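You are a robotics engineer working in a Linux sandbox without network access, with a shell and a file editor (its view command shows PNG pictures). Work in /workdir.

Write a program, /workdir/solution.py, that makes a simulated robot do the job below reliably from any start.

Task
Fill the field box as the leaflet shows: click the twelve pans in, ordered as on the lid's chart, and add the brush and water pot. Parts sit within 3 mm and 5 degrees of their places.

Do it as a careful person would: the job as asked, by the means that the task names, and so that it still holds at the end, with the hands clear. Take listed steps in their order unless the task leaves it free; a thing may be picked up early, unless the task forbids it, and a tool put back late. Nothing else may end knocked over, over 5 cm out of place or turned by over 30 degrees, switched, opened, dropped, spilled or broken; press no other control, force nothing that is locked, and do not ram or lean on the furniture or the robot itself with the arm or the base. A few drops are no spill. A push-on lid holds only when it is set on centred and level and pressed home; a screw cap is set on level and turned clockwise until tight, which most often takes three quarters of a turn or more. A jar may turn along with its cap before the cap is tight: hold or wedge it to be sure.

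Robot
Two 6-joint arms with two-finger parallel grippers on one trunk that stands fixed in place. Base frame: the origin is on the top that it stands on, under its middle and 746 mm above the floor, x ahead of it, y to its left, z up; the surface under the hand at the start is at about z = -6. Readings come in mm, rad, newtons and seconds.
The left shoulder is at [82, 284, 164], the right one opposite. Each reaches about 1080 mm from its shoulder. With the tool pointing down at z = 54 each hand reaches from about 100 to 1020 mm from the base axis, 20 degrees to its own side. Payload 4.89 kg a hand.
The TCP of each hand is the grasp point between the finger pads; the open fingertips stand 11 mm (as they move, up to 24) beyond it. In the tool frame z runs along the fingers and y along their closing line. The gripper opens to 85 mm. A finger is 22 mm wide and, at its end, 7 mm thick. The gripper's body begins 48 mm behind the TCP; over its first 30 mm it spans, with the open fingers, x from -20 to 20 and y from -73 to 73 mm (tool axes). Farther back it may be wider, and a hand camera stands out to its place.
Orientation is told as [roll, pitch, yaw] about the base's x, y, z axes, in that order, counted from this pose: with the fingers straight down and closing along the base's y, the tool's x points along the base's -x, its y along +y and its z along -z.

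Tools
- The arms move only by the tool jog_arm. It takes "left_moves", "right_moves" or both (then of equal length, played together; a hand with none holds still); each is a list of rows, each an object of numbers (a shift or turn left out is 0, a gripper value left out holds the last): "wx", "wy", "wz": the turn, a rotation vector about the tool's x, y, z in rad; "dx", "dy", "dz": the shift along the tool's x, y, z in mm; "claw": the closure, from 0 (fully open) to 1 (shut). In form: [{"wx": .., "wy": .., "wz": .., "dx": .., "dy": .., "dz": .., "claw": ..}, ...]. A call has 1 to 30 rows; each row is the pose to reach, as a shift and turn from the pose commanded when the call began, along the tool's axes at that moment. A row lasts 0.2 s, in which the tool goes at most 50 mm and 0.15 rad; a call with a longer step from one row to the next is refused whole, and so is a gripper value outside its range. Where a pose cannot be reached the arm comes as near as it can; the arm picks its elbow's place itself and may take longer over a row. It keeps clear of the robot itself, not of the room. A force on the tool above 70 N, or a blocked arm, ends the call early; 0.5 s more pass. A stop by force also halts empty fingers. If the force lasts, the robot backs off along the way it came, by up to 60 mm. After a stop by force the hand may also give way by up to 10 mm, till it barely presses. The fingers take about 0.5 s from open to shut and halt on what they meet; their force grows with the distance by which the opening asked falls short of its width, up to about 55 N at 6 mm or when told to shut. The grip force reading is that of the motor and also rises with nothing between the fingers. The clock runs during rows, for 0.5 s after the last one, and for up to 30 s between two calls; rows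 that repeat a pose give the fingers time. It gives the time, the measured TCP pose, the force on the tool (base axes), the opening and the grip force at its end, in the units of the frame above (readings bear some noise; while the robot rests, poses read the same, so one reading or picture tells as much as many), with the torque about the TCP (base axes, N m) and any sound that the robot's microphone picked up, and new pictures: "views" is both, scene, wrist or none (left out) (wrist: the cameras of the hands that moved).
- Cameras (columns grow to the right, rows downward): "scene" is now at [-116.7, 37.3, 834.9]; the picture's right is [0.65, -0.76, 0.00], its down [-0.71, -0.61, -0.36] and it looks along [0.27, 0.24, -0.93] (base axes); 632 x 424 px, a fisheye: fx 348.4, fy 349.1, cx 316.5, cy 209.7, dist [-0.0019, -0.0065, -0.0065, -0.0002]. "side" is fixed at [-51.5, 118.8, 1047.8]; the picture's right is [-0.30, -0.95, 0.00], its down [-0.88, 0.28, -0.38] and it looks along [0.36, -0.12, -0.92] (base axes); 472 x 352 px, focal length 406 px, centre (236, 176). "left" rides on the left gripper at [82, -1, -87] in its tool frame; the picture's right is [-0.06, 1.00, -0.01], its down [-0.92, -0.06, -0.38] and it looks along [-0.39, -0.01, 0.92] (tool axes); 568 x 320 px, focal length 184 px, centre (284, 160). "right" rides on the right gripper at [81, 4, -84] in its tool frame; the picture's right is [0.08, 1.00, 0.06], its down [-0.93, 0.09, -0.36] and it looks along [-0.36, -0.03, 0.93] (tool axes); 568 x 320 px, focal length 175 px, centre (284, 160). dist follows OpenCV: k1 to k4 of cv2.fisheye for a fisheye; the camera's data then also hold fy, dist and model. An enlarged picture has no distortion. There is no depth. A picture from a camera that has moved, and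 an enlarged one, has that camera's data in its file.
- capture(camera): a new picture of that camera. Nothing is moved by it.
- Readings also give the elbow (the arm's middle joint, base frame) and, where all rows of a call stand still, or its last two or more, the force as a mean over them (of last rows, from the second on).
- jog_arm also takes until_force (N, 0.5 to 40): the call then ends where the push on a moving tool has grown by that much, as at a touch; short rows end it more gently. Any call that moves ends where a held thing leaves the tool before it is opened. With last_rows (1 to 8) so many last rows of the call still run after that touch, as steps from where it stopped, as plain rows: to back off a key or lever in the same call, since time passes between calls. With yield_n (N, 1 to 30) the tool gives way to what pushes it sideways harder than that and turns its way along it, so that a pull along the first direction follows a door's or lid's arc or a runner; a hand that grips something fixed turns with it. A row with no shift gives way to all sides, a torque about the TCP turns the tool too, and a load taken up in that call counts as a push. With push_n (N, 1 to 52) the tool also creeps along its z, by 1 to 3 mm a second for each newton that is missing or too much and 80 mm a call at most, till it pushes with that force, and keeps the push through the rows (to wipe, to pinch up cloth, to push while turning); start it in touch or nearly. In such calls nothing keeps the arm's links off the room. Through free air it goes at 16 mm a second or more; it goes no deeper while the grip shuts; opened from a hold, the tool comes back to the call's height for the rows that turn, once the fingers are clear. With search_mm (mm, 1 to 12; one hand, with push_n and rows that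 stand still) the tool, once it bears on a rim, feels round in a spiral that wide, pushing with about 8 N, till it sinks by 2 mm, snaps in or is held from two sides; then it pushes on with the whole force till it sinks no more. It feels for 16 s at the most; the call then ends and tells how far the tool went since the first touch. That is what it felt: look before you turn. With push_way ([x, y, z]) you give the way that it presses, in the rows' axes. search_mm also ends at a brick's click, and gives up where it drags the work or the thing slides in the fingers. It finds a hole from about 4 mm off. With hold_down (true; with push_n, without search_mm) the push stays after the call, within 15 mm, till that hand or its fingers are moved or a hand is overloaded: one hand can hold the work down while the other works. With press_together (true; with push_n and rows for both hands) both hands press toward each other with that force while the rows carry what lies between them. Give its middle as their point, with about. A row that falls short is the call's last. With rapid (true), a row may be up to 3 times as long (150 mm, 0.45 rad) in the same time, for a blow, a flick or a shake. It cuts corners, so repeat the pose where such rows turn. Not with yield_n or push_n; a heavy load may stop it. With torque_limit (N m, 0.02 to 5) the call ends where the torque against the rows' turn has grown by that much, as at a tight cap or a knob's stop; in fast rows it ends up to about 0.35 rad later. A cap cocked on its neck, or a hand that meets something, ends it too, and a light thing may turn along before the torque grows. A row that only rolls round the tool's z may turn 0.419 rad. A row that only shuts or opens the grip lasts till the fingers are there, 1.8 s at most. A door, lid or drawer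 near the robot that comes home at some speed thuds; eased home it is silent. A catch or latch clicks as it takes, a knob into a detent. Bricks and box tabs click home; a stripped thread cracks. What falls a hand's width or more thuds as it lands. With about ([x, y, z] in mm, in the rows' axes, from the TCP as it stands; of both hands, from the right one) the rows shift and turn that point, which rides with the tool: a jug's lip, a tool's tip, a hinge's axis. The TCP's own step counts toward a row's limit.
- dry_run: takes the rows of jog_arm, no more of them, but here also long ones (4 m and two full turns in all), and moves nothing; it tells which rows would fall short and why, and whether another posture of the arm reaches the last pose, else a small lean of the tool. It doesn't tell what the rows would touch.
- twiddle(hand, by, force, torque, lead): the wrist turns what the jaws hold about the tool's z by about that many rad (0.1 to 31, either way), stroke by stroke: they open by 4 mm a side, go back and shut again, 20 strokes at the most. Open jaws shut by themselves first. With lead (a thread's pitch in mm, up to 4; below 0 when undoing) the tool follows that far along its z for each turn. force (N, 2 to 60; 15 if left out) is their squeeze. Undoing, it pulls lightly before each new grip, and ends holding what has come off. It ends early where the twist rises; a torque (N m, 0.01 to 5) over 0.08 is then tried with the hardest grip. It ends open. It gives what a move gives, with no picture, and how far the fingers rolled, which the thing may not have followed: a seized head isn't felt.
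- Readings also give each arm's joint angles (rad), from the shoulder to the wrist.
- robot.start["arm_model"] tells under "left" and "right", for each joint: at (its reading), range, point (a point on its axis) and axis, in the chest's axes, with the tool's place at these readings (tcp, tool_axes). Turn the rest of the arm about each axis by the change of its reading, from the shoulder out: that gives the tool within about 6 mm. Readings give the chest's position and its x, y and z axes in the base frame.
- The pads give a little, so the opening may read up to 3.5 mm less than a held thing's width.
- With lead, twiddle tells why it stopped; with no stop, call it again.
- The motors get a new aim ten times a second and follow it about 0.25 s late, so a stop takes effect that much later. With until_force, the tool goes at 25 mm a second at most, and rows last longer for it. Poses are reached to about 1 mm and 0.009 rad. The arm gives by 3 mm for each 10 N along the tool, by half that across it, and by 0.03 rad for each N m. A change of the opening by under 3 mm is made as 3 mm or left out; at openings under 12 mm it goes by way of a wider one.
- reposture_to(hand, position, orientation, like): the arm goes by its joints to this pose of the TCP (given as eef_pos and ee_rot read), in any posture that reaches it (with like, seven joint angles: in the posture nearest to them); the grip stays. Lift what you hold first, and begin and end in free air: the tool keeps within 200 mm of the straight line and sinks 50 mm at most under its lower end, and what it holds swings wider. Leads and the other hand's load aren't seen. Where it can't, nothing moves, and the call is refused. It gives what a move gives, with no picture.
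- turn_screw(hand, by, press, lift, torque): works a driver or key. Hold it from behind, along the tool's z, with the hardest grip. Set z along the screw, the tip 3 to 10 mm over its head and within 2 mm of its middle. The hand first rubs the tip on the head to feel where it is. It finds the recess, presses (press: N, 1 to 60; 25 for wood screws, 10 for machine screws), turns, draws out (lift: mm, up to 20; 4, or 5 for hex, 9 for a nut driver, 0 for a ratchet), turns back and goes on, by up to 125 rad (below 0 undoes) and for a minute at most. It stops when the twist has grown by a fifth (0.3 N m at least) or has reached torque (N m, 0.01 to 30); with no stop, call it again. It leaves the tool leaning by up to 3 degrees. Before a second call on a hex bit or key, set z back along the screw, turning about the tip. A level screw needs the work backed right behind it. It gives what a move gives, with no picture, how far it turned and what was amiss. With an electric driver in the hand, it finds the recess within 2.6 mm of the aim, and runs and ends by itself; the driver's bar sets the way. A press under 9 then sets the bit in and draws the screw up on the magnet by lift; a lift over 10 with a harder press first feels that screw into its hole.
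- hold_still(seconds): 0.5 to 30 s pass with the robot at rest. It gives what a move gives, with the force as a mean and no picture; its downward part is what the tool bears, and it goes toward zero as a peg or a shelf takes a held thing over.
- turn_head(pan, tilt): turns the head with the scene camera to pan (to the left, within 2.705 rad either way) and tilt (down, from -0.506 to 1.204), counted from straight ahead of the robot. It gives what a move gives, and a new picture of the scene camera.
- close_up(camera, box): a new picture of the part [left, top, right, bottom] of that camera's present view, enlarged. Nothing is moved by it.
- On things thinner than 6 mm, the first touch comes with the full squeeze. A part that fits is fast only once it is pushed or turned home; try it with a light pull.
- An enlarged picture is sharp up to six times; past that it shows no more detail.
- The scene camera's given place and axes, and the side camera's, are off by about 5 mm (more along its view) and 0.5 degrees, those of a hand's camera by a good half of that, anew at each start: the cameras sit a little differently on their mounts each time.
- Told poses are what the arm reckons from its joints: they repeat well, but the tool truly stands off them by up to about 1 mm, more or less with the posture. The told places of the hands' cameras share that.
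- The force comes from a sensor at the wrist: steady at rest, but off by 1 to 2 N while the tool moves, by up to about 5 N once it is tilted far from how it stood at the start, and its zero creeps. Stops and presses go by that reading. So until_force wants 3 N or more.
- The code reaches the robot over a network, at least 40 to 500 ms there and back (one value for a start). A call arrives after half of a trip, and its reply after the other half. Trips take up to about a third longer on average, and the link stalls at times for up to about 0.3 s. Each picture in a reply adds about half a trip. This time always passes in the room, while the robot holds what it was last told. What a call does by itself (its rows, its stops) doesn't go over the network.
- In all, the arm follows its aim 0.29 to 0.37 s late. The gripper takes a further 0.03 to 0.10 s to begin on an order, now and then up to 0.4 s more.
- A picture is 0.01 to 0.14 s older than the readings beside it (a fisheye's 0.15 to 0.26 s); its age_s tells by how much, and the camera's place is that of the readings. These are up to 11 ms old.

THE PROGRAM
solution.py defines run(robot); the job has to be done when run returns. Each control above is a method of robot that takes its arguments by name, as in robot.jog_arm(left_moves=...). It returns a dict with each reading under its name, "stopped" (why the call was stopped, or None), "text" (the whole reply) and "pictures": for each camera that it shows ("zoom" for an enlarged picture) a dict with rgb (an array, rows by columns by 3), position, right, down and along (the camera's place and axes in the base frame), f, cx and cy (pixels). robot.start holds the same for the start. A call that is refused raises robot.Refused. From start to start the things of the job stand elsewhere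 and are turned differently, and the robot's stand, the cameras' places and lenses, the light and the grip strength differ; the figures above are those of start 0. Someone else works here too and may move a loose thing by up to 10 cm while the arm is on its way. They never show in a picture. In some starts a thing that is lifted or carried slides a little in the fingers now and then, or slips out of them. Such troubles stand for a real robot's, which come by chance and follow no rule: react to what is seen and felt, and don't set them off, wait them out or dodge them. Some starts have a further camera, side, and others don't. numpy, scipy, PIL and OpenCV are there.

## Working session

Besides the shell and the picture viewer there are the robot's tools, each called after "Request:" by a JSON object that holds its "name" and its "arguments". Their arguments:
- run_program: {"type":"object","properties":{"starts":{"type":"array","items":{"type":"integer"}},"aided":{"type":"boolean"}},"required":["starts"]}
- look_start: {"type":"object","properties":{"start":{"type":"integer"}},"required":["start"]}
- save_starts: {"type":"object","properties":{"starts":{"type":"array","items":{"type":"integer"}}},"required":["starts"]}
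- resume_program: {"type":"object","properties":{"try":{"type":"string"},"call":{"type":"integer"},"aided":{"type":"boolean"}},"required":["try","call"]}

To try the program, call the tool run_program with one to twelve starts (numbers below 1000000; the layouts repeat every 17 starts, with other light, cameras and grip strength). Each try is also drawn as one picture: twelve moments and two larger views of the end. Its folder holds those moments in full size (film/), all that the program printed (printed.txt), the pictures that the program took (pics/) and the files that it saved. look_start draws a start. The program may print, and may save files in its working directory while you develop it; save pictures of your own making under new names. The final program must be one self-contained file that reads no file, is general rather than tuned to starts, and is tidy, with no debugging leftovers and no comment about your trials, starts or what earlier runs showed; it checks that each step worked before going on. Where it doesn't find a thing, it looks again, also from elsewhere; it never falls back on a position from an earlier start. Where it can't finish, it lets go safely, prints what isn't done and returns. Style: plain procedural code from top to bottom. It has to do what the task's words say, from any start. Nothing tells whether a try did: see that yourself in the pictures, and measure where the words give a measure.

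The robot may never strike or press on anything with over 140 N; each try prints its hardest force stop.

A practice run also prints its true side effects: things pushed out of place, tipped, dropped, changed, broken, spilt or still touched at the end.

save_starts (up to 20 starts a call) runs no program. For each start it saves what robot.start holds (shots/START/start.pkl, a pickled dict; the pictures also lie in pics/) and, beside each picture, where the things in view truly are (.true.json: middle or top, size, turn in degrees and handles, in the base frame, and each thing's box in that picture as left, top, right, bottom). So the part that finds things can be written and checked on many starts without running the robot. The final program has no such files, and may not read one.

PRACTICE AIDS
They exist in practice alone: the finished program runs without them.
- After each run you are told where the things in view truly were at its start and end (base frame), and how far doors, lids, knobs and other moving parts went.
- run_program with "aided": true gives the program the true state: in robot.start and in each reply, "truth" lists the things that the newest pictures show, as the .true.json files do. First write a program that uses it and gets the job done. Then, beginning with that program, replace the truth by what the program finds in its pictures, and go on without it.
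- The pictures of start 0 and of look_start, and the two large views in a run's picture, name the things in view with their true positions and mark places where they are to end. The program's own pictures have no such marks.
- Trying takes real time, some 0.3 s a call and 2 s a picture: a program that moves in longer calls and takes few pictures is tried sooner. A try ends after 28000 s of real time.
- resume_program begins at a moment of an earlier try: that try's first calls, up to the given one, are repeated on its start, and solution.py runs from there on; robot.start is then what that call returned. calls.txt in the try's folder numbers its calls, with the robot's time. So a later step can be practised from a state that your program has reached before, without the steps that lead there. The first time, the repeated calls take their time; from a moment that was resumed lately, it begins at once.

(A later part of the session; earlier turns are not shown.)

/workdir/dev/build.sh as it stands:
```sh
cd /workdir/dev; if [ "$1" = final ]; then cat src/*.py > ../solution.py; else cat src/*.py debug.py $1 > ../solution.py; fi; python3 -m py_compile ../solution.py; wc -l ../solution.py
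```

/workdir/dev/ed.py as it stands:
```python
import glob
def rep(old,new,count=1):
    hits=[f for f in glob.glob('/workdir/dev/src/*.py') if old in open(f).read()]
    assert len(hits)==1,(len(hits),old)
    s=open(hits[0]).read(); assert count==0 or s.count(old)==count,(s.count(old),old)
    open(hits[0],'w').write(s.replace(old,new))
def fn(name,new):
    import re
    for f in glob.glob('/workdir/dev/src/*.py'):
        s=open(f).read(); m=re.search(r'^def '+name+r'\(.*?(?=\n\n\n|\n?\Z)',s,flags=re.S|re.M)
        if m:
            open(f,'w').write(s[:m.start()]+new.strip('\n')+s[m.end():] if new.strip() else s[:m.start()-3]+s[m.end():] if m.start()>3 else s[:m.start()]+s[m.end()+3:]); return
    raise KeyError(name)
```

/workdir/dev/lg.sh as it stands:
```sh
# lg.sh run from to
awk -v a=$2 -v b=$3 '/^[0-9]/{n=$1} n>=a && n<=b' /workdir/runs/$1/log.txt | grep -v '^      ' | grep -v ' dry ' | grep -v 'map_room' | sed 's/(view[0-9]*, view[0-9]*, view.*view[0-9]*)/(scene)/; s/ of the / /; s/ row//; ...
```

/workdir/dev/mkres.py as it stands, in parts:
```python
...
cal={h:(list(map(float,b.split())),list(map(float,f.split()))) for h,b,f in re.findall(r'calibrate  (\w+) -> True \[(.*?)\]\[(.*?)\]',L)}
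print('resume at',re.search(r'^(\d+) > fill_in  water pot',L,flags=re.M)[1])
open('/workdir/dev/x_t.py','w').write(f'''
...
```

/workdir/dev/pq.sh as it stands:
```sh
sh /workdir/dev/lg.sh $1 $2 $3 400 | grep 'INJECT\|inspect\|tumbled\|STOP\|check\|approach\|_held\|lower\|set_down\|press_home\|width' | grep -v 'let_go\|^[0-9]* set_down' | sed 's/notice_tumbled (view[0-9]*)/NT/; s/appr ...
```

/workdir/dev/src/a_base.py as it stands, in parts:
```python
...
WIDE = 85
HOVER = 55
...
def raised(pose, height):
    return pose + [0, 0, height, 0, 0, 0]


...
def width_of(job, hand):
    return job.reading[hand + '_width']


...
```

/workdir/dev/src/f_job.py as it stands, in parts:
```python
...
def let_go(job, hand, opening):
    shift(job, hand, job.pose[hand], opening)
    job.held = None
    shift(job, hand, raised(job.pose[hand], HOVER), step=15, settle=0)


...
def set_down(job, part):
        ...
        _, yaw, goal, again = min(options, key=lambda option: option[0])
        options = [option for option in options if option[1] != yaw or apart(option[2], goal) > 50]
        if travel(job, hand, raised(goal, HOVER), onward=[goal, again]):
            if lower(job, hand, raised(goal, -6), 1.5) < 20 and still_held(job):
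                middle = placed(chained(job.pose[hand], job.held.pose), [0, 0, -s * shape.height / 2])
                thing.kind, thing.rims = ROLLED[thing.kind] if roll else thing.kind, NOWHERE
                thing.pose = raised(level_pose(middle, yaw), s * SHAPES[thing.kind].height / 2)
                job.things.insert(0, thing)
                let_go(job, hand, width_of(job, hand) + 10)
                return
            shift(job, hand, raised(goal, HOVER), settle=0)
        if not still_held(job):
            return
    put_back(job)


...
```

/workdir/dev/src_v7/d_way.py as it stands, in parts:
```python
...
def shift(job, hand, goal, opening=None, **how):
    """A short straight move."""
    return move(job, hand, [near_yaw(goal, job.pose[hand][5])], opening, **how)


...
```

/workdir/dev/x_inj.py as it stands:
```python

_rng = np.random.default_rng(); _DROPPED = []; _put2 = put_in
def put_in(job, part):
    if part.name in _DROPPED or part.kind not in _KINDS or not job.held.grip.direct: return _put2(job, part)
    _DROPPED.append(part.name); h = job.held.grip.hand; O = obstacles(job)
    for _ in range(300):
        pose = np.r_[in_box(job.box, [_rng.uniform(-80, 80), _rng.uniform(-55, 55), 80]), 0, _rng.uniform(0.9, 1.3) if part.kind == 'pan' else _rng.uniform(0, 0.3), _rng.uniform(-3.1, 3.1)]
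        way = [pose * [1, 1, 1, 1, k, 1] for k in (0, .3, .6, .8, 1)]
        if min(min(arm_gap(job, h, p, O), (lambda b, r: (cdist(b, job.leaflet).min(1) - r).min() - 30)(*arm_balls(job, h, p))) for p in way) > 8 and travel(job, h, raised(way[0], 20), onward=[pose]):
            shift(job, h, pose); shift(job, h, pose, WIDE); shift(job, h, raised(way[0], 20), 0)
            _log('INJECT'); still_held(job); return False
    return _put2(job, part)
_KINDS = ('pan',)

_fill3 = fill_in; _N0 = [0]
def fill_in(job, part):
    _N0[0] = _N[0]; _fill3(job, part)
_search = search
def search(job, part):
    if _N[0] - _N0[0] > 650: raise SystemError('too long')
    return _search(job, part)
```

Request:
{"name": "run_program", "arguments": {"starts": [205,209,214,218], "aided": true}}

```text
start 205: the program ran to its end; ended at 6790 s after 4025 calls; force stops 0; side effects: none; picture: runs/048_start205/film.png
truly, at the start (base frame, mm): field box middle [317.0, -16.0, 7.0], turned -84.0 degrees; travel brush middle [368.0, 254.0, 13.0], turned 29.0 degrees; steel water pot middle [328.0, -352.0, 20.0], turned 167.0 degrees; primrose paint pan middle [167.0, -103.0, 2.0], turned 154.0 degrees; marigold paint pan middle [289.0, -254.0, 8.0], turned 100.0 degrees; vermilion paint pan middle [301.0, -303.0, 8.0], turned -54.0 degrees; magenta paint pan middle [364.0, -310.0, 8.0], turned 151.0 degrees; violet paint pan middle [230.0, 364.0, 2.0], turned -106.0 degrees; cobalt paint pan middle [353.0, 184.0, 8.0], turned 171.0 degrees; turquoise paint pan middle [104.0, -62.0, 2.0], turned -45.0 degrees; leaf green paint pan middle [297.0, 248.0, 8.0], turned 94.0 degrees; buff paint pan middle [468.0, -214.0, 2.0], turned 146.0 degrees; sepia paint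 pan middle [350.0, -246.0, 8.0], turned 21.0 degrees; slate paint pan middle [207.0, 188.0, 8.0], turned 5.0 degrees; lamp black paint pan middle [459.0, 168.0, 2.0], turned 22.0 degrees; field box leaflet middle [615.0, 15.0, 129.0], turned -88.0 degrees
truly, at the end (base frame, mm): field box middle [320.0, -16.0, 7.0], turned -83.0 degrees; travel brush middle [318.0, 8.0, 14.0], turned -83.0 degrees; steel water pot middle [331.0, -102.0, 18.0], turned -97.0 degrees; primrose paint pan middle [340.0, 70.0, 8.0], turned -83.0 degrees; marigold paint pan middle [342.0, 47.0, 8.0], turned -83.0 degrees; vermilion paint pan middle [345.0, 24.0, 8.0], turned 96.0 degrees; magenta paint pan middle [348.0, 1.0, 9.0], turned 99.0 degrees; violet paint pan middle [351.0, -22.0, 9.0], turned -82.0 degrees; cobalt paint pan middle [354.0, -45.0, 8.0], turned 97.0 degrees; turquoise paint pan middle [281.0, 63.0, 8.0], turned -83.0 degrees; leaf green paint pan middle [284.0, 40.0, 8.0], turned 97.0 degrees; buff paint pan middle [287.0, 17.0, 8.0], turned 97.0 degrees; sepia paint pan middle [289.0, -6.0, 8.0], turned -83.0 degrees; slate paint pan middle [292.0, -29.0, 8.0], turned 97.0 degrees; lamp black paint pan middle [295.0, -52.0, 8.0], turned -83.0 degrees
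truly, parts that move: field box lid turns from 0 (shut) to 180 (open) degrees: 180 at the start, 180 to 180 on the way, 180 at the end
Trouble: the pan 4 of the back row would not go in
Trouble: the pan 5 of the back row would not go in
The field box is filled.

start 209: the program crashed; ended at 1834 s after 1597 calls; force stops 0; side effects: none; picture: runs/048_start209/film.png
truly, at the start (base frame, mm): field box middle [247.0, 109.0, 2.0], turned -86.0 degrees; travel brush middle [155.0, 326.0, 10.0], turned -3.0 degrees; steel water pot middle [322.0, -317.0, 10.0], turned -136.0 degrees; primrose paint pan middle [358.0, -139.0, 4.0], turned 58.0 degrees; marigold paint pan middle [301.0, -81.0, 4.0], turned -98.0 degrees; vermilion paint pan middle [289.0, -168.0, 4.0], turned 92.0 degrees; magenta paint pan middle [274.0, 382.0, 4.0], turned 141.0 degrees; violet paint pan middle [261.0, 516.0, -3.0], turned -37.0 degrees; cobalt paint pan middle [330.0, 321.0, 4.0], turned -73.0 degrees; turquoise paint pan middle [76.0, 95.0, -3.0], turned -55.0 degrees; leaf green paint pan middle [237.0, -81.0, 4.0], turned 57.0 degrees; buff paint pan middle [446.0, -90.0, -3.0], turned 9.0 degrees; sepia paint pan middle [113.0, 149.0, -3.0], turned -24.0 degrees; slate paint pan middle [354.0, -51.0, 4.0], turned -63.0 degrees; lamp black paint pan middle [97.0, 240.0, -3.0], turned 117.0 degrees; field box leaflet middle [575.0, 125.0, 125.0], turned -81.0 degrees
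truly, at the end (base frame, mm): field box middle [247.0, 109.0, 2.0], turned -85.0 degrees; travel brush middle [155.0, 326.0, 10.0], turned -3.0 degrees; steel water pot middle [322.0, -317.0, 10.0], turned -136.0 degrees; primrose paint pan middle [271.0, 198.0, 4.0], turned 95.0 degrees; marigold paint pan middle [273.0, 174.0, 4.0], turned 95.0 degrees; vermilion paint pan middle [289.0, -168.0, 4.0], turned 92.0 degrees; magenta paint pan middle [241.0, -19.0, -3.0], turned 90.0 degrees; violet paint pan middle [261.0, 516.0, -3.0], turned -37.0 degrees; cobalt paint pan middle [330.0, 321.0, 4.0], turned -73.0 degrees; turquoise paint pan middle [76.0, 95.0, -3.0], turned -55.0 degrees; leaf green paint pan middle [237.0, -82.0, 4.0], turned 57.0 degrees; buff paint pan middle [446.0, -90.0, -3.0], turned 9.0 degrees; sepia paint pan middle [113.0, 149.0, -3.0], turned -24.0 degrees; slate paint pan middle [354.0, -51.0, 4.0], turned -63.0 degrees; lamp black paint pan middle [97.0, 240.0, -3.0], turned 117.0 degrees; water pot tray middle [299.0, -141.0, -1.0], turned -78.0 degrees
truly, parts that move: field box lid turns from 0 (shut) to 180 (open) degrees: 180 at the start, 180 to 180 on the way, 180 at the end
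Traceback (most recent call last):
  File "solution.py", line 1528, in run
    try: _run(robot)
         ~~~~^^^^^^^
  File "solution.py", line 1444, in run
    attempt(job, fill_in, part)
    ~~~~~~~^^^^^^^^^^^^^^^^^^^^
  File "solution.py", line 1430, in attempt
    step(job, *details)
    ~~~~^^^^^^^^^^^^^^^
  File "solution.py", line 1583, in fill_in
    _N0[0] = _N[0]; _fill3(job, part)
                    ~~~~~~^^^^^^^^^^^
  File "solution.py", line 1480, in g
    t = _time.process_time(); r = fn(*a, **k); t = _time.process_time() - t
                                  ~~^^^^^^^^^
  File "solution.py", line 1394, in fill_in
    if pick_up(job, part, search(job, part)) and put_in(job, part):
                          ~~~~~~^^^^^^^^^^^
  File "solution.py", line 1586, in search
    if _N[0] - _N0[0] > 650: raise SystemError('too long')
                             ^^^^^^^^^^^^^^^^^^^^^^^^^^^^^
SystemError: too long

start 214: the program ran to its end; ended at 3412 s after 1932 calls; force stops 0; side effects: none; picture: runs/048_start214/film.png
truly, at the start (base frame, mm): field box middle [309.0, -81.0, 8.0], turned -93.0 degrees; travel brush middle [337.0, 345.0, 4.0], turned -4.0 degrees; steel water pot middle [473.0, -326.0, 15.0], turned 110.0 degrees; primrose paint pan middle [264.0, -391.0, 9.0], turned -120.0 degrees; marigold paint pan middle [299.0, -284.0, 9.0], turned -82.0 degrees; vermilion paint pan middle [256.0, 255.0, 9.0], turned -72.0 degrees; magenta paint pan middle [349.0, 157.0, 9.0], turned 39.0 degrees; violet paint pan middle [461.0, 68.0, 3.0], turned 167.0 degrees; cobalt paint pan middle [326.0, -327.0, 9.0], turned -97.0 degrees; turquoise paint pan middle [226.0, 337.0, 3.0], turned -7.0 degrees; leaf green paint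 pan middle [396.0, 92.0, 9.0], turned 170.0 degrees; buff paint pan middle [437.0, -167.0, 3.0], turned 13.0 degrees; sepia paint pan middle [216.0, -364.0, 9.0], turned -56.0 degrees; slate paint pan middle [335.0, -259.0, 9.0], turned -69.0 degrees; lamp black paint pan middle [122.0, -20.0, 3.0], turned -146.0 degrees; field box leaflet middle [642.0, -111.0, 131.0], turned -97.0 degrees
truly, at the end (base frame, mm): field box middle [309.0, -76.0, 8.0], turned -96.0 degrees; travel brush middle [312.0, -50.0, 15.0], turned -96.0 degrees; steel water pot middle [300.0, -162.0, 19.0], turned -166.0 degrees; primrose paint pan middle [346.0, 4.0, 9.0], turned 85.0 degrees; marigold paint pan middle [344.0, -19.0, 9.0], turned 85.0 degrees; vermilion paint pan middle [342.0, -42.0, 9.0], turned 84.0 degrees; magenta paint pan middle [339.0, -65.0, 9.0], turned 85.0 degrees; violet paint pan middle [337.0, -88.0, 9.0], turned 85.0 degrees; cobalt paint pan middle [335.0, -111.0, 9.0], turned -95.0 degrees; turquoise paint pan middle [287.0, 9.0, 9.0], turned -95.0 degrees; leaf green paint pan middle [285.0, -13.0, 9.0], turned 84.0 degrees; buff paint pan middle [283.0, -36.0, 9.0], turned 85.0 degrees; sepia paint pan middle [281.0, -59.0, 9.0], turned 85.0 degrees; slate paint pan middle [279.0, -82.0, 9.0], turned 85.0 degrees; lamp black paint pan middle [276.0, -105.0, 9.0], turned 85.0 degrees; field box leaflet middle [642.0, -111.0, 131.0], turned -97.0 degrees
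truly, parts that move: field box lid turns from 0 (shut) to 180 (open) degrees: 180 at the start, 180 to 180 on the way, 180 at the end
The field box is filled.

start 218: the program crashed; ended at 3377 s after 1769 calls; force stops 2, the hardest at 324 N; side effects: pressed on the robot itself with the arm or base; pressed on studio bench with the arm or base; picture: runs/048_start218/film.png
truly, at the start (base frame, mm): field box middle [298.0, -99.0, 7.0], turned -90.0 degrees; travel brush middle [180.0, 263.0, 17.0], turned 147.0 degrees; steel water pot middle [55.0, -163.0, 15.0], turned -177.0 degrees; primrose paint pan middle [464.0, -411.0, 2.0], turned 41.0 degrees; marigold paint pan middle [361.0, 129.0, 9.0], turned 93.0 degrees; vermilion paint pan middle [344.0, 264.0, 9.0], turned -105.0 degrees; magenta paint pan middle [398.0, -342.0, 8.0], turned -18.0 degrees; violet paint pan middle [394.0, 322.0, 2.0], turned -21.0 degrees; cobalt paint pan middle [316.0, 132.0, 9.0], turned 15.0 degrees; turquoise paint pan middle [388.0, -301.0, 8.0], turned 88.0 degrees; leaf green paint pan middle [331.0, -367.0, 8.0], turned 104.0 degrees; buff paint pan middle [478.0, -283.0, 2.0], turned 35.0 degrees; sepia paint pan middle [148.0, 66.0, 2.0], turned -106.0 degrees; slate paint pan middle [323.0, -291.0, 8.0], turned -112.0 degrees; lamp black paint pan middle [473.0, 126.0, 2.0], turned 67.0 degrees; field box leaflet middle [625.0, -70.0, 129.0], turned -85.0 degrees
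truly, at the end (base frame, mm): field box middle [311.0, -90.0, 7.0], turned -103.0 degrees; travel brush middle [180.0, 263.0, 17.0], turned 147.0 degrees; steel water pot middle [55.0, -163.0, 15.0], turned -177.0 degrees; primrose paint pan middle [361.0, -10.0, 9.0], turned -103.0 degrees; marigold paint pan middle [356.0, -34.0, 9.0], turned -103.0 degrees; vermilion paint pan middle [350.0, -59.0, 9.0], turned 77.0 degrees; magenta paint pan middle [345.0, -83.0, 9.0], turned -103.0 degrees; violet paint pan middle [339.0, -107.0, 9.0], turned -103.0 degrees; cobalt paint pan middle [334.0, -131.0, 9.0], turned 77.0 degrees; turquoise paint pan middle [300.0, 4.0, 9.0], turned -102.0 degrees; leaf green paint pan middle [294.0, -20.0, 9.0], turned 77.0 degrees; buff paint pan middle [478.0, -283.0, 2.0], turned 35.0 degrees; sepia paint pan middle [386.0, -123.0, 12.0], turned 167.0 degrees; slate paint pan middle [323.0, -291.0, 8.0], turned -112.0 degrees; lamp black paint pan middle [473.0, 126.0, 2.0], turned 67.0 degrees; field box lid middle [448.0, -93.0, 1.0], turned to 180.0 degrees (shut 0.0, open 180.0)
truly, parts that move: field box lid turns from 0 (shut) to 180 (open) degrees: 180 at the start, 180 to 180 on the way, 180 at the end
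Traceback (most recent call last):
  File "solution.py", line 1528, in run
    try: _run(robot)
         ~~~~^^^^^^^
  File "solution.py", line 1444, in run
    attempt(job, fill_in, part)
    ~~~~~~~^^^^^^^^^^^^^^^^^^^^
  File "solution.py", line 1430, in attempt
    step(job, *details)
    ~~~~^^^^^^^^^^^^^^^
  File "solution.py", line 1583, in fill_in
    _N0[0] = _N[0]; _fill3(job, part)
                    ~~~~~~^^^^^^^^^^^
  File "solution.py", line 1480, in g
    t = _time.process_time(); r = fn(*a, **k); t = _time.process_time() - t
                                  ~~^^^^^^^^^
  File "solution.py", line 1394, in fill_in
    if pick_up(job, part, search(job, part)) and put_in(job, part):
                          ~~~~~~^^^^^^^^^^^
  File "solution.py", line 1586, in search
    if _N[0] - _N0[0] > 650: raise SystemError('too long')
                             ^^^^^^^^^^^^^^^^^^^^^^^^^^^^^
SystemError: too long
```

```bash
cd /workdir; grep -B9 -A3 ' STOP ' runs/048_start218/log.txt | grep -v '   fit\|^      \|held thing left' | grep -B12 -A3 'limit\|blocked' | cut -c1-210 | head -60
```

```text
1018 pick_up  pan 2 of the front row pan[331.4 -368.4 10.8 0.000 0.000 1.805]#7:0.05/0.40 ERR leaf g [1.4 -1.4 -57.6] -1 tilt 0 -> True  
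1018    width 31.7 31.58 25.7
1021    dry : row 5, 6, 7 (row 5: joint 6 at its end (1 is at the shoulder)
1022    dry : row 5, 6, 7 (row 5: joint 6 at its end (1 is at the shoulder)
1023    dry : row 6, 7 (row 6: joint 6 at its end (1 is at the shoulder); s
--
1095 inspect  left pan[149.2 67.2 10.7 0.000 0.000 1.282]#8:0.02/0.21 ERR sepia  [1.2 1.2 3.3] -1 tilt 0 -> pan[147.8 65.5 8.5 0.000 0.000 1.286]#8:0.07/0.21 ERR sepia  [-0.2 -0.5 1.0] -0 tilt 0  
1097 approach  pan 4 of the front row pan[147.8 65.5 8.5 0.000 0.000 1.286]#8:0.07/0.21 ERR sepia  [-0.2 -0.5 1.0] -0 tilt 0 -> grip left w32 yaw 1.29 lean 0 slide 0 sp 10 rise 0 True  
1099 lower  left [146.7 61.6 26.7 0.000 0.000 1.286] 2 -> 0.38  
1100    jog left [146.8, 61.5, 27.2] [0.6, 1.1, 4.1] 31.7  
1101 pick_up  pan 4 of the front row pan[149.2 67.2 10.7 0.000 0.000 1.282]#8:0.02/0.21 ERR sepia  [1.2 0.2 -50.7] -1 tilt 1 -> True  
1101    width 31.7 31.58 26.8
1106    jog left [377.4, -131.8, 29.0] [15.3, -326.8, 41.9] 86.1  STOP stopped in row 4 (left hand): the force on the tool passed its limit at 324 N (the readings are from after the stop); the commande
1107    jog left [600.8, -124.1, 46.0] [4.1, 5.4, -14.1] 81.9  STOP stopped in row 1 (left hand): the force on the tool passed its limit at 233 N (the readings are from after the stop); the commande
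1107 INJECT
1108    dry  row 3, 4 (row 3: joint 3 at its end (1 is at the shoulder); sh
1109    dry  row 1, 2, 3, 4, 5 (row 1: the arm would meet the other arm; sh
```

```bash
cd /workdir; grep '^110[0-9] ' runs/048_start218/calls.txt | tr '\n' ';'; cat > solution.py <<'E'
def run(robot):
    print(robot.start['text'][:900])
E
```

```text
1100 1931.9 s jog_arm;1101 1933.4 s jog_arm;1102 1933.5 s dry_run;1103 1938.7 s jog_arm;1104 1943.4 s jog_arm;1105 1946.6 s jog_arm;1106 1948.9 s jog_arm;1107 1951.2 s jog_arm;1108 1951.4 s dry_run;1109 1952.0 s dry_run;
```

Request:
{"name": "resume_program", "arguments": {"try": "048_start218", "call": 1105, "aided": true}}

```text
start 218: the program ran to its end; ended at 1947 s after 0 calls; force stops 0; side effects: field sepia is still touched; picture: runs/049_start218/film.png
truly, at the start (base frame, mm): field box middle [298.0, -99.0, 7.0], turned -90.0 degrees; travel brush middle [180.0, 263.0, 17.0], turned 147.0 degrees; steel water pot middle [55.0, -163.0, 15.0], turned -177.0 degrees; primrose paint pan middle [464.0, -411.0, 2.0], turned 41.0 degrees; marigold paint pan middle [361.0, 129.0, 9.0], turned 93.0 degrees; vermilion paint pan middle [344.0, 264.0, 9.0], turned -105.0 degrees; magenta paint pan middle [398.0, -342.0, 8.0], turned -18.0 degrees; violet paint pan middle [394.0, 322.0, 2.0], turned -21.0 degrees; cobalt paint pan middle [316.0, 132.0, 9.0], turned 15.0 degrees; turquoise paint pan middle [388.0, -301.0, 8.0], turned 88.0 degrees; leaf green paint pan middle [331.0, -367.0, 8.0], turned 104.0 degrees; buff paint pan middle [478.0, -283.0, 2.0], turned 35.0 degrees; sepia paint pan middle [148.0, 66.0, 2.0], turned -106.0 degrees; slate paint pan middle [323.0, -291.0, 8.0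], turned -112.0 degrees; lamp black paint pan middle [473.0, 126.0, 2.0], turned 67.0 degrees; field box leaflet middle [625.0, -70.0, 129.0], turned -85.0 degrees
truly, at the end (base frame, mm): field box middle [298.0, -97.0, 7.0], turned -91.0 degrees; travel brush middle [180.0, 263.0, 17.0], turned 147.0 degrees; steel water pot middle [55.0, -163.0, 15.0], turned -177.0 degrees; primrose paint pan middle [331.0, -8.0, 9.0], turned -91.0 degrees; marigold paint pan middle [330.0, -33.0, 9.0], turned -90.0 degrees; vermilion paint pan middle [330.0, -58.0, 9.0], turned 90.0 degrees; magenta paint pan middle [330.0, -82.0, 9.0], turned -91.0 degrees; violet paint pan middle [330.0, -107.0, 9.0], turned -90.0 degrees; cobalt paint pan middle [329.0, -132.0, 9.0], turned 89.0 degrees; turquoise paint pan middle [267.0, -7.0, 9.0], turned -90.0 degrees; leaf green paint pan middle [267.0, -32.0, 9.0], turned 90.0 degrees; buff paint pan middle [478.0, -283.0, 2.0], turned 35.0 degrees; sepia paint pan middle [343.0, -101.0, 74.0], turned 4.0 degrees; slate paint pan middle [323.0, -291.0, 8.0], turned -112.0 degrees; lamp black paint pan middle [473.0, 126.0, 2.0], turned 67.0 degrees; field box lid middle [433.0, -71.0, 1.0], turned to 180.0 degrees (shut 0.0, open 180.0)
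truly, parts that move: field box lid turns from 0 (shut) to 180 (open) degrees: 180 at the start, 180 to 180 on the way, 180 at the end
time: 1946.6
left_eef_pos: [321.7, -102.4, 87.8]
left_ee_rot: [-0.007, 1.185, -3.077]
left_wrist_force: [1.6, 0.5, 1.7]
left_mean force: [1.89, 0.88, 2.09]
left_ft_torque: [-0.06, 0.32, -0.02]
left_width: 31.7
left_grasp_force: 26.2
left_joint angles: [1.25, 0.714, 0.0, 2.009, 3.266, 2.686, -2.166]
left_elbow: [141.0, 154.0, 485.2]
right_eef_pos: [470.3, -280.7, 449.5]
right_ee_rot: [0.0, 0.0, -0.002]
right_wrist_force: [0.8, -2.0, -0.9]
right_mean force: [0.86, -1.98, -0.73]
right_ft_torque: [0.28, 0.08, -0.03]
right_width: 85.1
right_grasp_force: 0.0
right_joint angles: [0.012, -0.154, 0.0, 1.447, 1.293, 1.571, 0.016]
right_elbow: [-4.9, -414.2, 584.0]
left joints allow a turn about the tool's z of: [0.873, -5.061]
chest position: [-0.0, 0.1, 164.0]
chest axes: [[1.0, 0.0, 0.0], [0.0, 1.0, 0.0], [0.0, 0.0, 1.0]]
head pan, tilt: [0.0, 1.148]
```

```bash
cd /workdir; cat > solution.py <<'E'
def run(robot):
    def show(r): print(r['time'], r['left_eef_pos'], r['left_joint angles'], str(r['stopped'])[:80], r['text'][:r['text'].find('time:')][:200])
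    print(robot.dry_run(left_moves=[{'dx':0.0,'claw':0}]*4)['text'][:300])
    print(robot.dry_run(left_moves=[{'dx':0.0}]*4)['text'][:300])
    for d in ('dx','dy','dz'):
        for s in (-10,10): print(d,s,robot.dry_run(left_moves=[{d:s}])['text'][20:200])
    show(robot.jog_arm(left_moves=[{'dx':0.0}]*4))
    show(robot.jog_arm(left_moves=[{'dx':0.0,'claw':0}]*4))
E
```

```text
(no output)
```

Request:
{"name": "resume_program", "arguments": {"try": "048_start218", "call": 1105, "aided": true}}

```text
start 218: the program ran to its end; ended at 1953 s after 10 calls; force stops 1, the hardest at 276 N; side effects: field tray1 was pushed out of place; pressed on studio bench with the arm or base; picture: runs/050_start218/film.png
truly, at the start (base frame, mm): field box middle [298.0, -99.0, 7.0], turned -90.0 degrees; travel brush middle [180.0, 263.0, 17.0], turned 147.0 degrees; steel water pot middle [55.0, -163.0, 15.0], turned -177.0 degrees; primrose paint pan middle [464.0, -411.0, 2.0], turned 41.0 degrees; marigold paint pan middle [361.0, 129.0, 9.0], turned 93.0 degrees; vermilion paint pan middle [344.0, 264.0, 9.0], turned -105.0 degrees; magenta paint pan middle [398.0, -342.0, 8.0], turned -18.0 degrees; violet paint pan middle [394.0, 322.0, 2.0], turned -21.0 degrees; cobalt paint pan middle [316.0, 132.0, 9.0], turned 15.0 degrees; turquoise paint pan middle [388.0, -301.0, 8.0], turned 88.0 degrees; leaf green paint pan middle [331.0, -367.0, 8.0], turned 104.0 degrees; buff paint pan middle [478.0, -283.0, 2.0], turned 35.0 degrees; sepia paint pan middle [148.0, 66.0, 2.0], turned -106.0 degrees; slate paint pan middle [323.0, -291.0, 8.0], turned -112.0 degrees; lamp black paint pan middle [473.0, 126.0, 2.0], turned 67.0 degrees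; field box leaflet middle [625.0, -70.0, 129.0], turned -85.0 degrees
truly, at the end (base frame, mm): field box middle [298.0, -97.0, 7.0], turned -90.0 degrees; travel brush middle [180.0, 263.0, 17.0], turned 147.0 degrees; steel water pot middle [55.0, -163.0, 15.0], turned -177.0 degrees; primrose paint pan middle [331.0, -8.0, 9.0], turned -90.0 degrees; marigold paint pan middle [331.0, -33.0, 9.0], turned -90.0 degrees; vermilion paint pan middle [330.0, -58.0, 9.0], turned 90.0 degrees; magenta paint pan middle [330.0, -82.0, 9.0], turned -91.0 degrees; violet paint pan middle [330.0, -107.0, 9.0], turned -90.0 degrees; cobalt paint pan middle [330.0, -132.0, 9.0], turned 89.0 degrees; turquoise paint pan middle [267.0, -7.0, 9.0], turned -90.0 degrees; leaf green paint pan middle [267.0, -32.0, 9.0], turned 90.0 degrees; buff paint pan middle [478.0, -283.0, 2.0], turned 35.0 degrees; sepia paint pan middle [391.0, -122.0, 12.0], turned -140.0 degrees; slate paint pan middle [352.0, -313.0, 8.0], turned -110.0 degrees; lamp black paint pan middle [473.0, 126.0, 2.0], turned 67.0 degrees; field box lid middle [433.0, -71.0, 1.0], turned to 180.0 degrees (shut 0.0, open 180.0)
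truly, parts that move: field box lid turns from 0 (shut) to 180 (open) degrees: 180 at the start, 177.9 to 180 on the way, 180 at the end
every row is in reach
every row is in reach
dx -10  short: row 1 (row 1: the arm would meet the robot's body; short by 10.0 mm and 0.0 rad; no clear posture reaches the last pose from here; it does with the tool turned by [-0.087, 
dx 10 h
dy -10  short: row 1 (row 1: the arm would meet the robot's body; short by 10.0 mm and 0.0 rad; no clear posture reaches the last pose from here; it does with the tool turned by [-0.087, 
dy 10 h
dz -10  short: row 1 (row 1: the arm would meet the robot's body; short by 10.0 mm and 0.0 rad; no clear posture reaches the last pose from here; it does with the tool turned by [-0.087, 
dz 10 h
1949.4 [321.7, -102.4, 87.7] [1.25, 0.714, 0.0, 2.009, 3.266, 2.686, -2.166] None 
1952.0 [403.8, -176.8, 39.0] [1.19, 0.934, 0.0, 1.548, 2.489, 2.855, -1.475] stopped in row 2 (left hand): the force on the tool passed its limit at 276 N (t
```

```bash
cd /workdir; cat > solution.py <<'E'
def run(robot):
    def go(tag, rows):
        r = robot.jog_arm(left_moves=rows)
        print(tag, r['time'], r['left_eef_pos'], r['left_joint angles'][4:], r['left_width'], r['text'][:r['text'].find('time:')][:120])
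        return 'limit' in str(r['stopped'])
    for s in (1, 2, 4): print(s, robot.dry_run(left_moves=[{'dz':-s}])['text'][20:110])
    for tag, row in (('still', {'dx':0.}), ('still', {'dx':0.}), ('away', {'dz':12}), ('open10', {'claw':0.5}), ('open', {'claw':0}), ('shut', {'claw':1}), ('back8', {'dz':-8}), ('open', {'claw':0}), ('shut', {'claw':1}), ('back4', {'dz':-4}), ('open', {'claw':0}), ('shut', {'claw':1}), ('back4', {'dz':-6}), ('open', {'claw':0})):
        if go(tag, [row]*4): break
E
```

```text
(no output)
```

Request:
{"name": "resume_program", "arguments": {"try": "048_start218", "call": 1105, "aided": true}}

```text
start 218: the program ran to its end; ended at 1955 s after 8 calls; force stops 1, the hardest at 272 N; side effects: pressed on the robot itself with the arm or base; pressed on studio bench with the arm or base; picture: runs/051_start218/film.png
truly, at the start (base frame, mm): field box middle [298.0, -99.0, 7.0], turned -90.0 degrees; travel brush middle [180.0, 263.0, 17.0], turned 147.0 degrees; steel water pot middle [55.0, -163.0, 15.0], turned -177.0 degrees; primrose paint pan middle [464.0, -411.0, 2.0], turned 41.0 degrees; marigold paint pan middle [361.0, 129.0, 9.0], turned 93.0 degrees; vermilion paint pan middle [344.0, 264.0, 9.0], turned -105.0 degrees; magenta paint pan middle [398.0, -342.0, 8.0], turned -18.0 degrees; violet paint pan middle [394.0, 322.0, 2.0], turned -21.0 degrees; cobalt paint pan middle [316.0, 132.0, 9.0], turned 15.0 degrees; turquoise paint pan middle [388.0, -301.0, 8.0], turned 88.0 degrees; leaf green paint pan middle [331.0, -367.0, 8.0], turned 104.0 degrees; buff paint pan middle [478.0, -283.0, 2.0], turned 35.0 degrees; sepia paint pan middle [148.0, 66.0, 2.0], turned -106.0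 degrees; slate paint pan middle [323.0, -291.0, 8.0], turned -112.0 degrees; lamp black paint pan middle [473.0, 126.0, 2.0], turned 67.0 degrees; field box leaflet middle [625.0, -70.0, 129.0], turned -85.0 degrees
truly, at the end (base frame, mm): field box middle [298.0, -97.0, 7.0], turned -91.0 degrees; travel brush middle [180.0, 263.0, 17.0], turned 147.0 degrees; steel water pot middle [55.0, -163.0, 15.0], turned -177.0 degrees; primrose paint pan middle [331.0, -8.0, 9.0], turned -91.0 degrees; marigold paint pan middle [330.0, -33.0, 9.0], turned -90.0 degrees; vermilion paint pan middle [330.0, -58.0, 9.0], turned 90.0 degrees; magenta paint pan middle [330.0, -82.0, 9.0], turned -91.0 degrees; violet paint pan middle [330.0, -107.0, 9.0], turned -90.0 degrees; cobalt paint pan middle [329.0, -132.0, 9.0], turned 89.0 degrees; turquoise paint pan middle [267.0, -7.0, 9.0], turned -90.0 degrees; leaf green paint pan middle [267.0, -32.0, 9.0], turned 90.0 degrees; buff paint pan middle [478.0, -283.0, 2.0], turned 35.0 degrees; sepia paint pan middle [410.0, -110.0, 7.0], turned -63.0 degrees; slate paint pan middle [323.0, -291.0, 8.0], turned -112.0 degrees; lamp black paint pan middle [473.0, 126.0, 2.0], turned 67.0 degrees; field box lid middle [433.0, -71.0, 1.0], turned to 180.0 degrees (shut 0.0, open 180.0)
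truly, parts that move: field box lid turns from 0 (shut) to 180 (open) degrees: 180 at the start, 180 to 180 on the way, 180 at the end
1 h
2 h
4  short: row 1 (row 1: the arm would meet the robot's body; short by 4.0 mm and 0.0 rad; no
still 1948.7 [321.7, -102.4, 87.7] [3.266, 2.686, -2.166] 31.7 
still 1950.3 [321.7, -102.4, 87.7] [3.266, 2.686, -2.166] 31.7 
away 1951.9 [332.3, -101.6, 83.0] [3.313, 2.676, -2.204] 31.7 
open10 1953.7 [332.3, -101.5, 82.9] [3.313, 2.676, -2.204] 42.9 
open 1955.4 [403.0, -151.1, 147.1] [2.763, 2.637, -1.682] 85.1
```

```bash
cd /workdir; cat > solution.py <<'E'
def run(robot):
    def go(tag, rows):
        d = robot.dry_run(left_moves=rows)['text'][20:100]
        r = robot.jog_arm(left_moves=rows)
        print(tag, r['left_ee_rot'][1], r['left_joint angles'][4:], r['left_width'], d, str(r['stopped'])[:50])
        return 'limit' in str(r['stopped'])
    go('away', [{'dz':25}]*4); go('open10', [{'claw':0.5}]*4); go('still', [{'claw':0.5}]*4); go('still', [{'dx':1}]*4)
    go('up', [{'wy':-0.1*k} for k in (1,2,3,4,5,5,5)]); go('open', [{'claw':0}]*4)
    for k in range(5):
        if go('tilt', [{'wy':0.1, 'claw':0}]*4): break
        go('half', [{'claw':0.6}]*4)
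        if go('open', [{'claw':0}]*4): break
E
```

```text
(no output)
```

Request:
{"name": "resume_program", "arguments": {"try": "048_start218", "call": 1105, "aided": true}}

```text
start 218: the program ran to its end; ended at 1988 s after 42 calls; force stops 0; side effects: none; picture: runs/052_start218/film.png
truly, at the start (base frame, mm): field box middle [298.0, -99.0, 7.0], turned -90.0 degrees; travel brush middle [180.0, 263.0, 17.0], turned 147.0 degrees; steel water pot middle [55.0, -163.0, 15.0], turned -177.0 degrees; primrose paint pan middle [464.0, -411.0, 2.0], turned 41.0 degrees; marigold paint pan middle [361.0, 129.0, 9.0], turned 93.0 degrees; vermilion paint pan middle [344.0, 264.0, 9.0], turned -105.0 degrees; magenta paint pan middle [398.0, -342.0, 8.0], turned -18.0 degrees; violet paint pan middle [394.0, 322.0, 2.0], turned -21.0 degrees; cobalt paint pan middle [316.0, 132.0, 9.0], turned 15.0 degrees; turquoise paint pan middle [388.0, -301.0, 8.0], turned 88.0 degrees; leaf green paint pan middle [331.0, -367.0, 8.0], turned 104.0 degrees; buff paint pan middle [478.0, -283.0, 2.0], turned 35.0 degrees; sepia paint pan middle [148.0, 66.0, 2.0], turned -106.0 degrees; slate paint pan middle [323.0, -291.0, 8.0], turned -112.0 degrees; lamp black paint pan middle [473.0, 126.0, 2.0], turned 67.0 degrees; field box leaflet middle [625.0, -70.0, 129.0], turned -85.0 degrees
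truly, at the end (base frame, mm): field box middle [298.0, -97.0, 7.0], turned -91.0 degrees; travel brush middle [180.0, 263.0, 17.0], turned 147.0 degrees; steel water pot middle [55.0, -163.0, 15.0], turned -177.0 degrees; primrose paint pan middle [331.0, -8.0, 9.0], turned -91.0 degrees; marigold paint pan middle [330.0, -33.0, 9.0], turned -90.0 degrees; vermilion paint pan middle [330.0, -58.0, 9.0], turned 90.0 degrees; magenta paint pan middle [330.0, -82.0, 9.0], turned -91.0 degrees; violet paint pan middle [330.0, -107.0, 9.0], turned -90.0 degrees; cobalt paint pan middle [329.0, -132.0, 9.0], turned 89.0 degrees; turquoise paint pan middle [267.0, -7.0, 9.0], turned -90.0 degrees; leaf green paint pan middle [267.0, -32.0, 9.0], turned 90.0 degrees; buff paint pan middle [478.0, -283.0, 2.0], turned 35.0 degrees; sepia paint pan middle [356.0, -96.0, 13.0], turned -1.0 degrees; slate paint pan middle [323.0, -291.0, 8.0], turned -112.0 degrees; lamp black paint pan middle [473.0, 126.0, 2.0], turned 67.0 degrees; field box lid middle [433.0, -71.0, 1.0], turned to 180.0 degrees (shut 0.0, open 180.0)
truly, parts that move: field box lid turns from 0 (shut) to 180 (open) degrees: 180 at the start, 180 to 180 on the way, 180 at the end
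away 1.185 [3.36, 2.663, -2.244] 31.7 h None
open10 1.185 [3.36, 2.663, -2.244] 42.9 h None
still 1.185 [3.36, 2.663, -2.244] 42.9 h None
still 1.185 [3.358, 2.663, -2.244] 42.4 h None
up 0.688 [2.793, 2.19, -2.089] 42.4 h None
open 0.688 [2.793, 2.19, -2.089] 85.1 h None
tilt 0.786 [2.885, 2.286, -2.091] 85.1 h None
half 0.786 [2.885, 2.286, -2.091] 33.9 h None
open 0.786 [2.885, 2.286, -2.091] 85.1 h None
tilt 0.883 [2.978, 2.381, -2.103] 85.1 h None
half 0.883 [2.978, 2.381, -2.103] 34.4 h None
open 0.883 [2.978, 2.381, -2.103] 85.1 h None
tilt 0.986 [3.093, 2.48, -2.128] 85.1 h None
half 0.986 [3.093, 2.48, -2.128] 33.9 h None
open 0.986 [3.093, 2.48, -2.128] 85.1 h None
tilt 1.082 [3.21, 2.569, -2.171] 85.1 h None
half 1.082 [3.21, 2.569, -2.171] 34.4 h None
open 1.082 [3.21, 2.569, -2.171] 85.1 h None
tilt 1.1 [3.232, 2.585, -2.18] 85.1  short: row 1, 2, 3, 4 (row 1: the arm would meet the robot's body; short by 0.0 None
half 1.1 [3.232, 2.587, -2.18] 33.9 h None
open 1.1 [3.232, 2.587, -2.18] 85.1 h None
```

```bash
cd /workdir/dev; python3 - <<'E'
from ed import *
rep("""                let_go(job, hand, width_of(job, hand) + 10)
                return
""","""                let_go(job, hand, width_of(job, hand) + 10)
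                if roll:
                    # Tilted this far, the fingers may have no room beside the arm to open wide.
                    shift(job, hand, raised(again, HOVER))
                return
""")
s=open('x_inj.py').read().replace("shift(job, h, pose, WIDE)","shift(job, h, pose, 45)")
open('x_inj.py','w').write(s)
E
sh build.sh final; cd ..; for r in 205 209 214 218; do grep '> fill_in' runs/048_start$r/log.txt | sed 's/> fill_in  //; s/pan //; s/ of the //; s/ack row//; s/ront row//' | tr '\n' ';'; echo; done
```

```text
1454 ../solution.py
63 1b;232 2b;352 4b;1081 3b;1379 5b;2051 6b;2247 1f;2467 2f;2655 4f;2754 3f;3338 5f;3545 6f;3657 brush;3695 water pot;3753 4b;3892 5b;3956 brush;
62 1b;185 2b;361 4b;
62 1b;185 2b;301 4b;392 3b;502 5b;702 6b;920 1f;1094 2f;1242 4f;1461 3f;1602 5f;1695 6f;1832 brush;1870 water pot;
62 1b;166 2b;312 4b;392 3b;573 5b;712 6b;855 1f;994 2f;1077 4f;
```

```bash
cd /workdir; ls; ls dev dev/src; wc -l dev/src/*; sh dev/pq.sh 048_start205 352 700 | head -120
```

```text
__pycache__
dev
pics
runs
shots
solution.py
start0
dev:
a.png
b.png
build.sh
cal.pkl
chk.py
col.pkl
data.py
debug.py
drops.py
e.py
e1.py
e2.py
e3.py
e4.py
e5.py
e6.py
e7.py
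ed.py
fit0.py
last.sh
lg.sh
lib.py
lib2.py
lint.py
m1.png
m2.png
m3.png
mean.npy
mkres.py
mont.py
o1
o2
ortho.py
pf.py
pl.sh
pp.sh
pq.sh
press.py
pv.py
rec.sh
sm.py
src
src_v0
src_v1
src_v2
src_v3
src_v4
src_v5
src_v6
src_v7
summ.py
summ2.py
summ3.py
t.py
t1.py
t2.py
t3.py
t4.py
t5.py
t6.py
t7.py
t8.py
t9.py
x0.pkl
x_drop.py
x_few.py
x_inj.py
x_inj2.py
x_pot.py
x_t.py

dev/src:
a_base.py
b_plan.py
c_fit.py
c_tumbled.py
d_way.py
e_find.py
f_job.py
  232 dev/src/a_base.py
  136 dev/src/b_plan.py
  190 dev/src/c_fit.py
  118 dev/src/c_tumbled.py
  125 dev/src/d_way.py
  252 dev/src/e_find.py
  401 dev/src/f_job.py
 1454 total

352 check None [True_] 
370 inspect pan[364.5 -309.3 12.8 0 0 2.617]#2:0.05/0.34 E[0.5 0.7 -0.3] -1 tilt 0  a right w19 1.05 l0 s0 sp 10 rise 0 False lower> 0.14 width 18.8 18.66 17.8
376 > set_down pan 4 back lower> 6.11
390 inspect pan[260.7 -141.2 7.9 0 0 -0.001]#2:0.07/0.35 E[0.7 -0.2 0.8] -0 tilt 0  a right w29 -0.00 l0 s0 sp 10 rise 0 True lower> -0.11 width 29.7 29.47 17.8
401 INJECT
411 NT [('magen', [339.0, 115.0, 11.0], 43)]
430 inspect pan[340.1 111.9 15.1 0.603 0.511 -0.560]#2:0.06/0.35 E[0.9 0.4 0.4] 1 tilt 43  a left w19 -2.46 l0 s-5 sp 4 rise 0 False lower> 8.41
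456 inspect pan[340.1 111.8 14.9 0.595 0.514 -0.563]#2:0.05/0.34 E[0.9 0.3 0.2] 1 tilt 43  a left w29 -0.56 l0 s0 sp 4 rise 0 True lower> 9.12
482 inspect pan[339.8 112.1 14.8 0.607 0.486 -0.579]#2:0.05/0.34 E[0.7 0.6 0.1] -0 tilt 43  a left w19 0.68 l0 s5 sp 4 rise 0 False lower> 7.95
509 inspect pan[340.1 111.9 14.9 0.601 0.516 -0.564]#2:0.06/0.35 E[0.9 0.4 0.2] 1 tilt 43  a left w29 2.58 l0 s5 sp 4 rise 0 False lower> 8.77
534 inspect pan[339.9 111.8 15.0 0.613 0.496 -0.576]#2:0.06/0.34 E[0.8 0.4 0.3] 0 tilt 43  a left w29 -0.58 l0 s0 sp 4 rise 0 True lower> 8.82
560 inspect pan[339.9 111.6 15.1 0.608 0.510 -0.567]#2:0.06/0.35 E[-0.3 0.2 0.4] 1 tilt 43  a left w19 -2.27 l-0.35 s-5 sp 4 rise 0 False lower> 4.64
584 inspect pan[339.7 112.1 14.3 0.604 0.497 -0.582]#2:0.06/0.34 E[-0.3 0.6 -0.4] 1 tilt 43  a left w19 0.87 l0.35 s5 sp 4 rise 0 False lower> 5.13
609 inspect pan[340.0 111.7 15.1 0.612 0.520 -0.564]#2:0.05/0.35 E[-0.2 0.3 0.5] 2 tilt 43  a left w29 -0.77 l-0.35 s-5 sp 4 rise 0 False lower> 6.26
634 inspect pan[339.8 112.1 14.9 0.606 0.492 -0.586]#2:0.05/0.34 E[-0.2 0.6 0.2] 0 tilt 43  a left w19 -2.75 l0.35 s-5 sp 4 rise 0 False lower> 7.61
667 inspect pan[339.5 111.2 16.5 0.606 0.502 -0.588]#2:0.07/0.36 E[-0.6 -0.3 1.8] 0 tilt 43  a right w29 2.55 l0 s0 sp 4 rise 0 True lower> 7.87
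695 inspect pan[339.9 111.7 15.0 0.605 0.507 -0.575]#2:0.05/0.37 E[-0.2 0.2 0.4] 1 tilt 43  a left w19 0.67 l0 s5 sp 4 rise 0 False lower> 7.83
```

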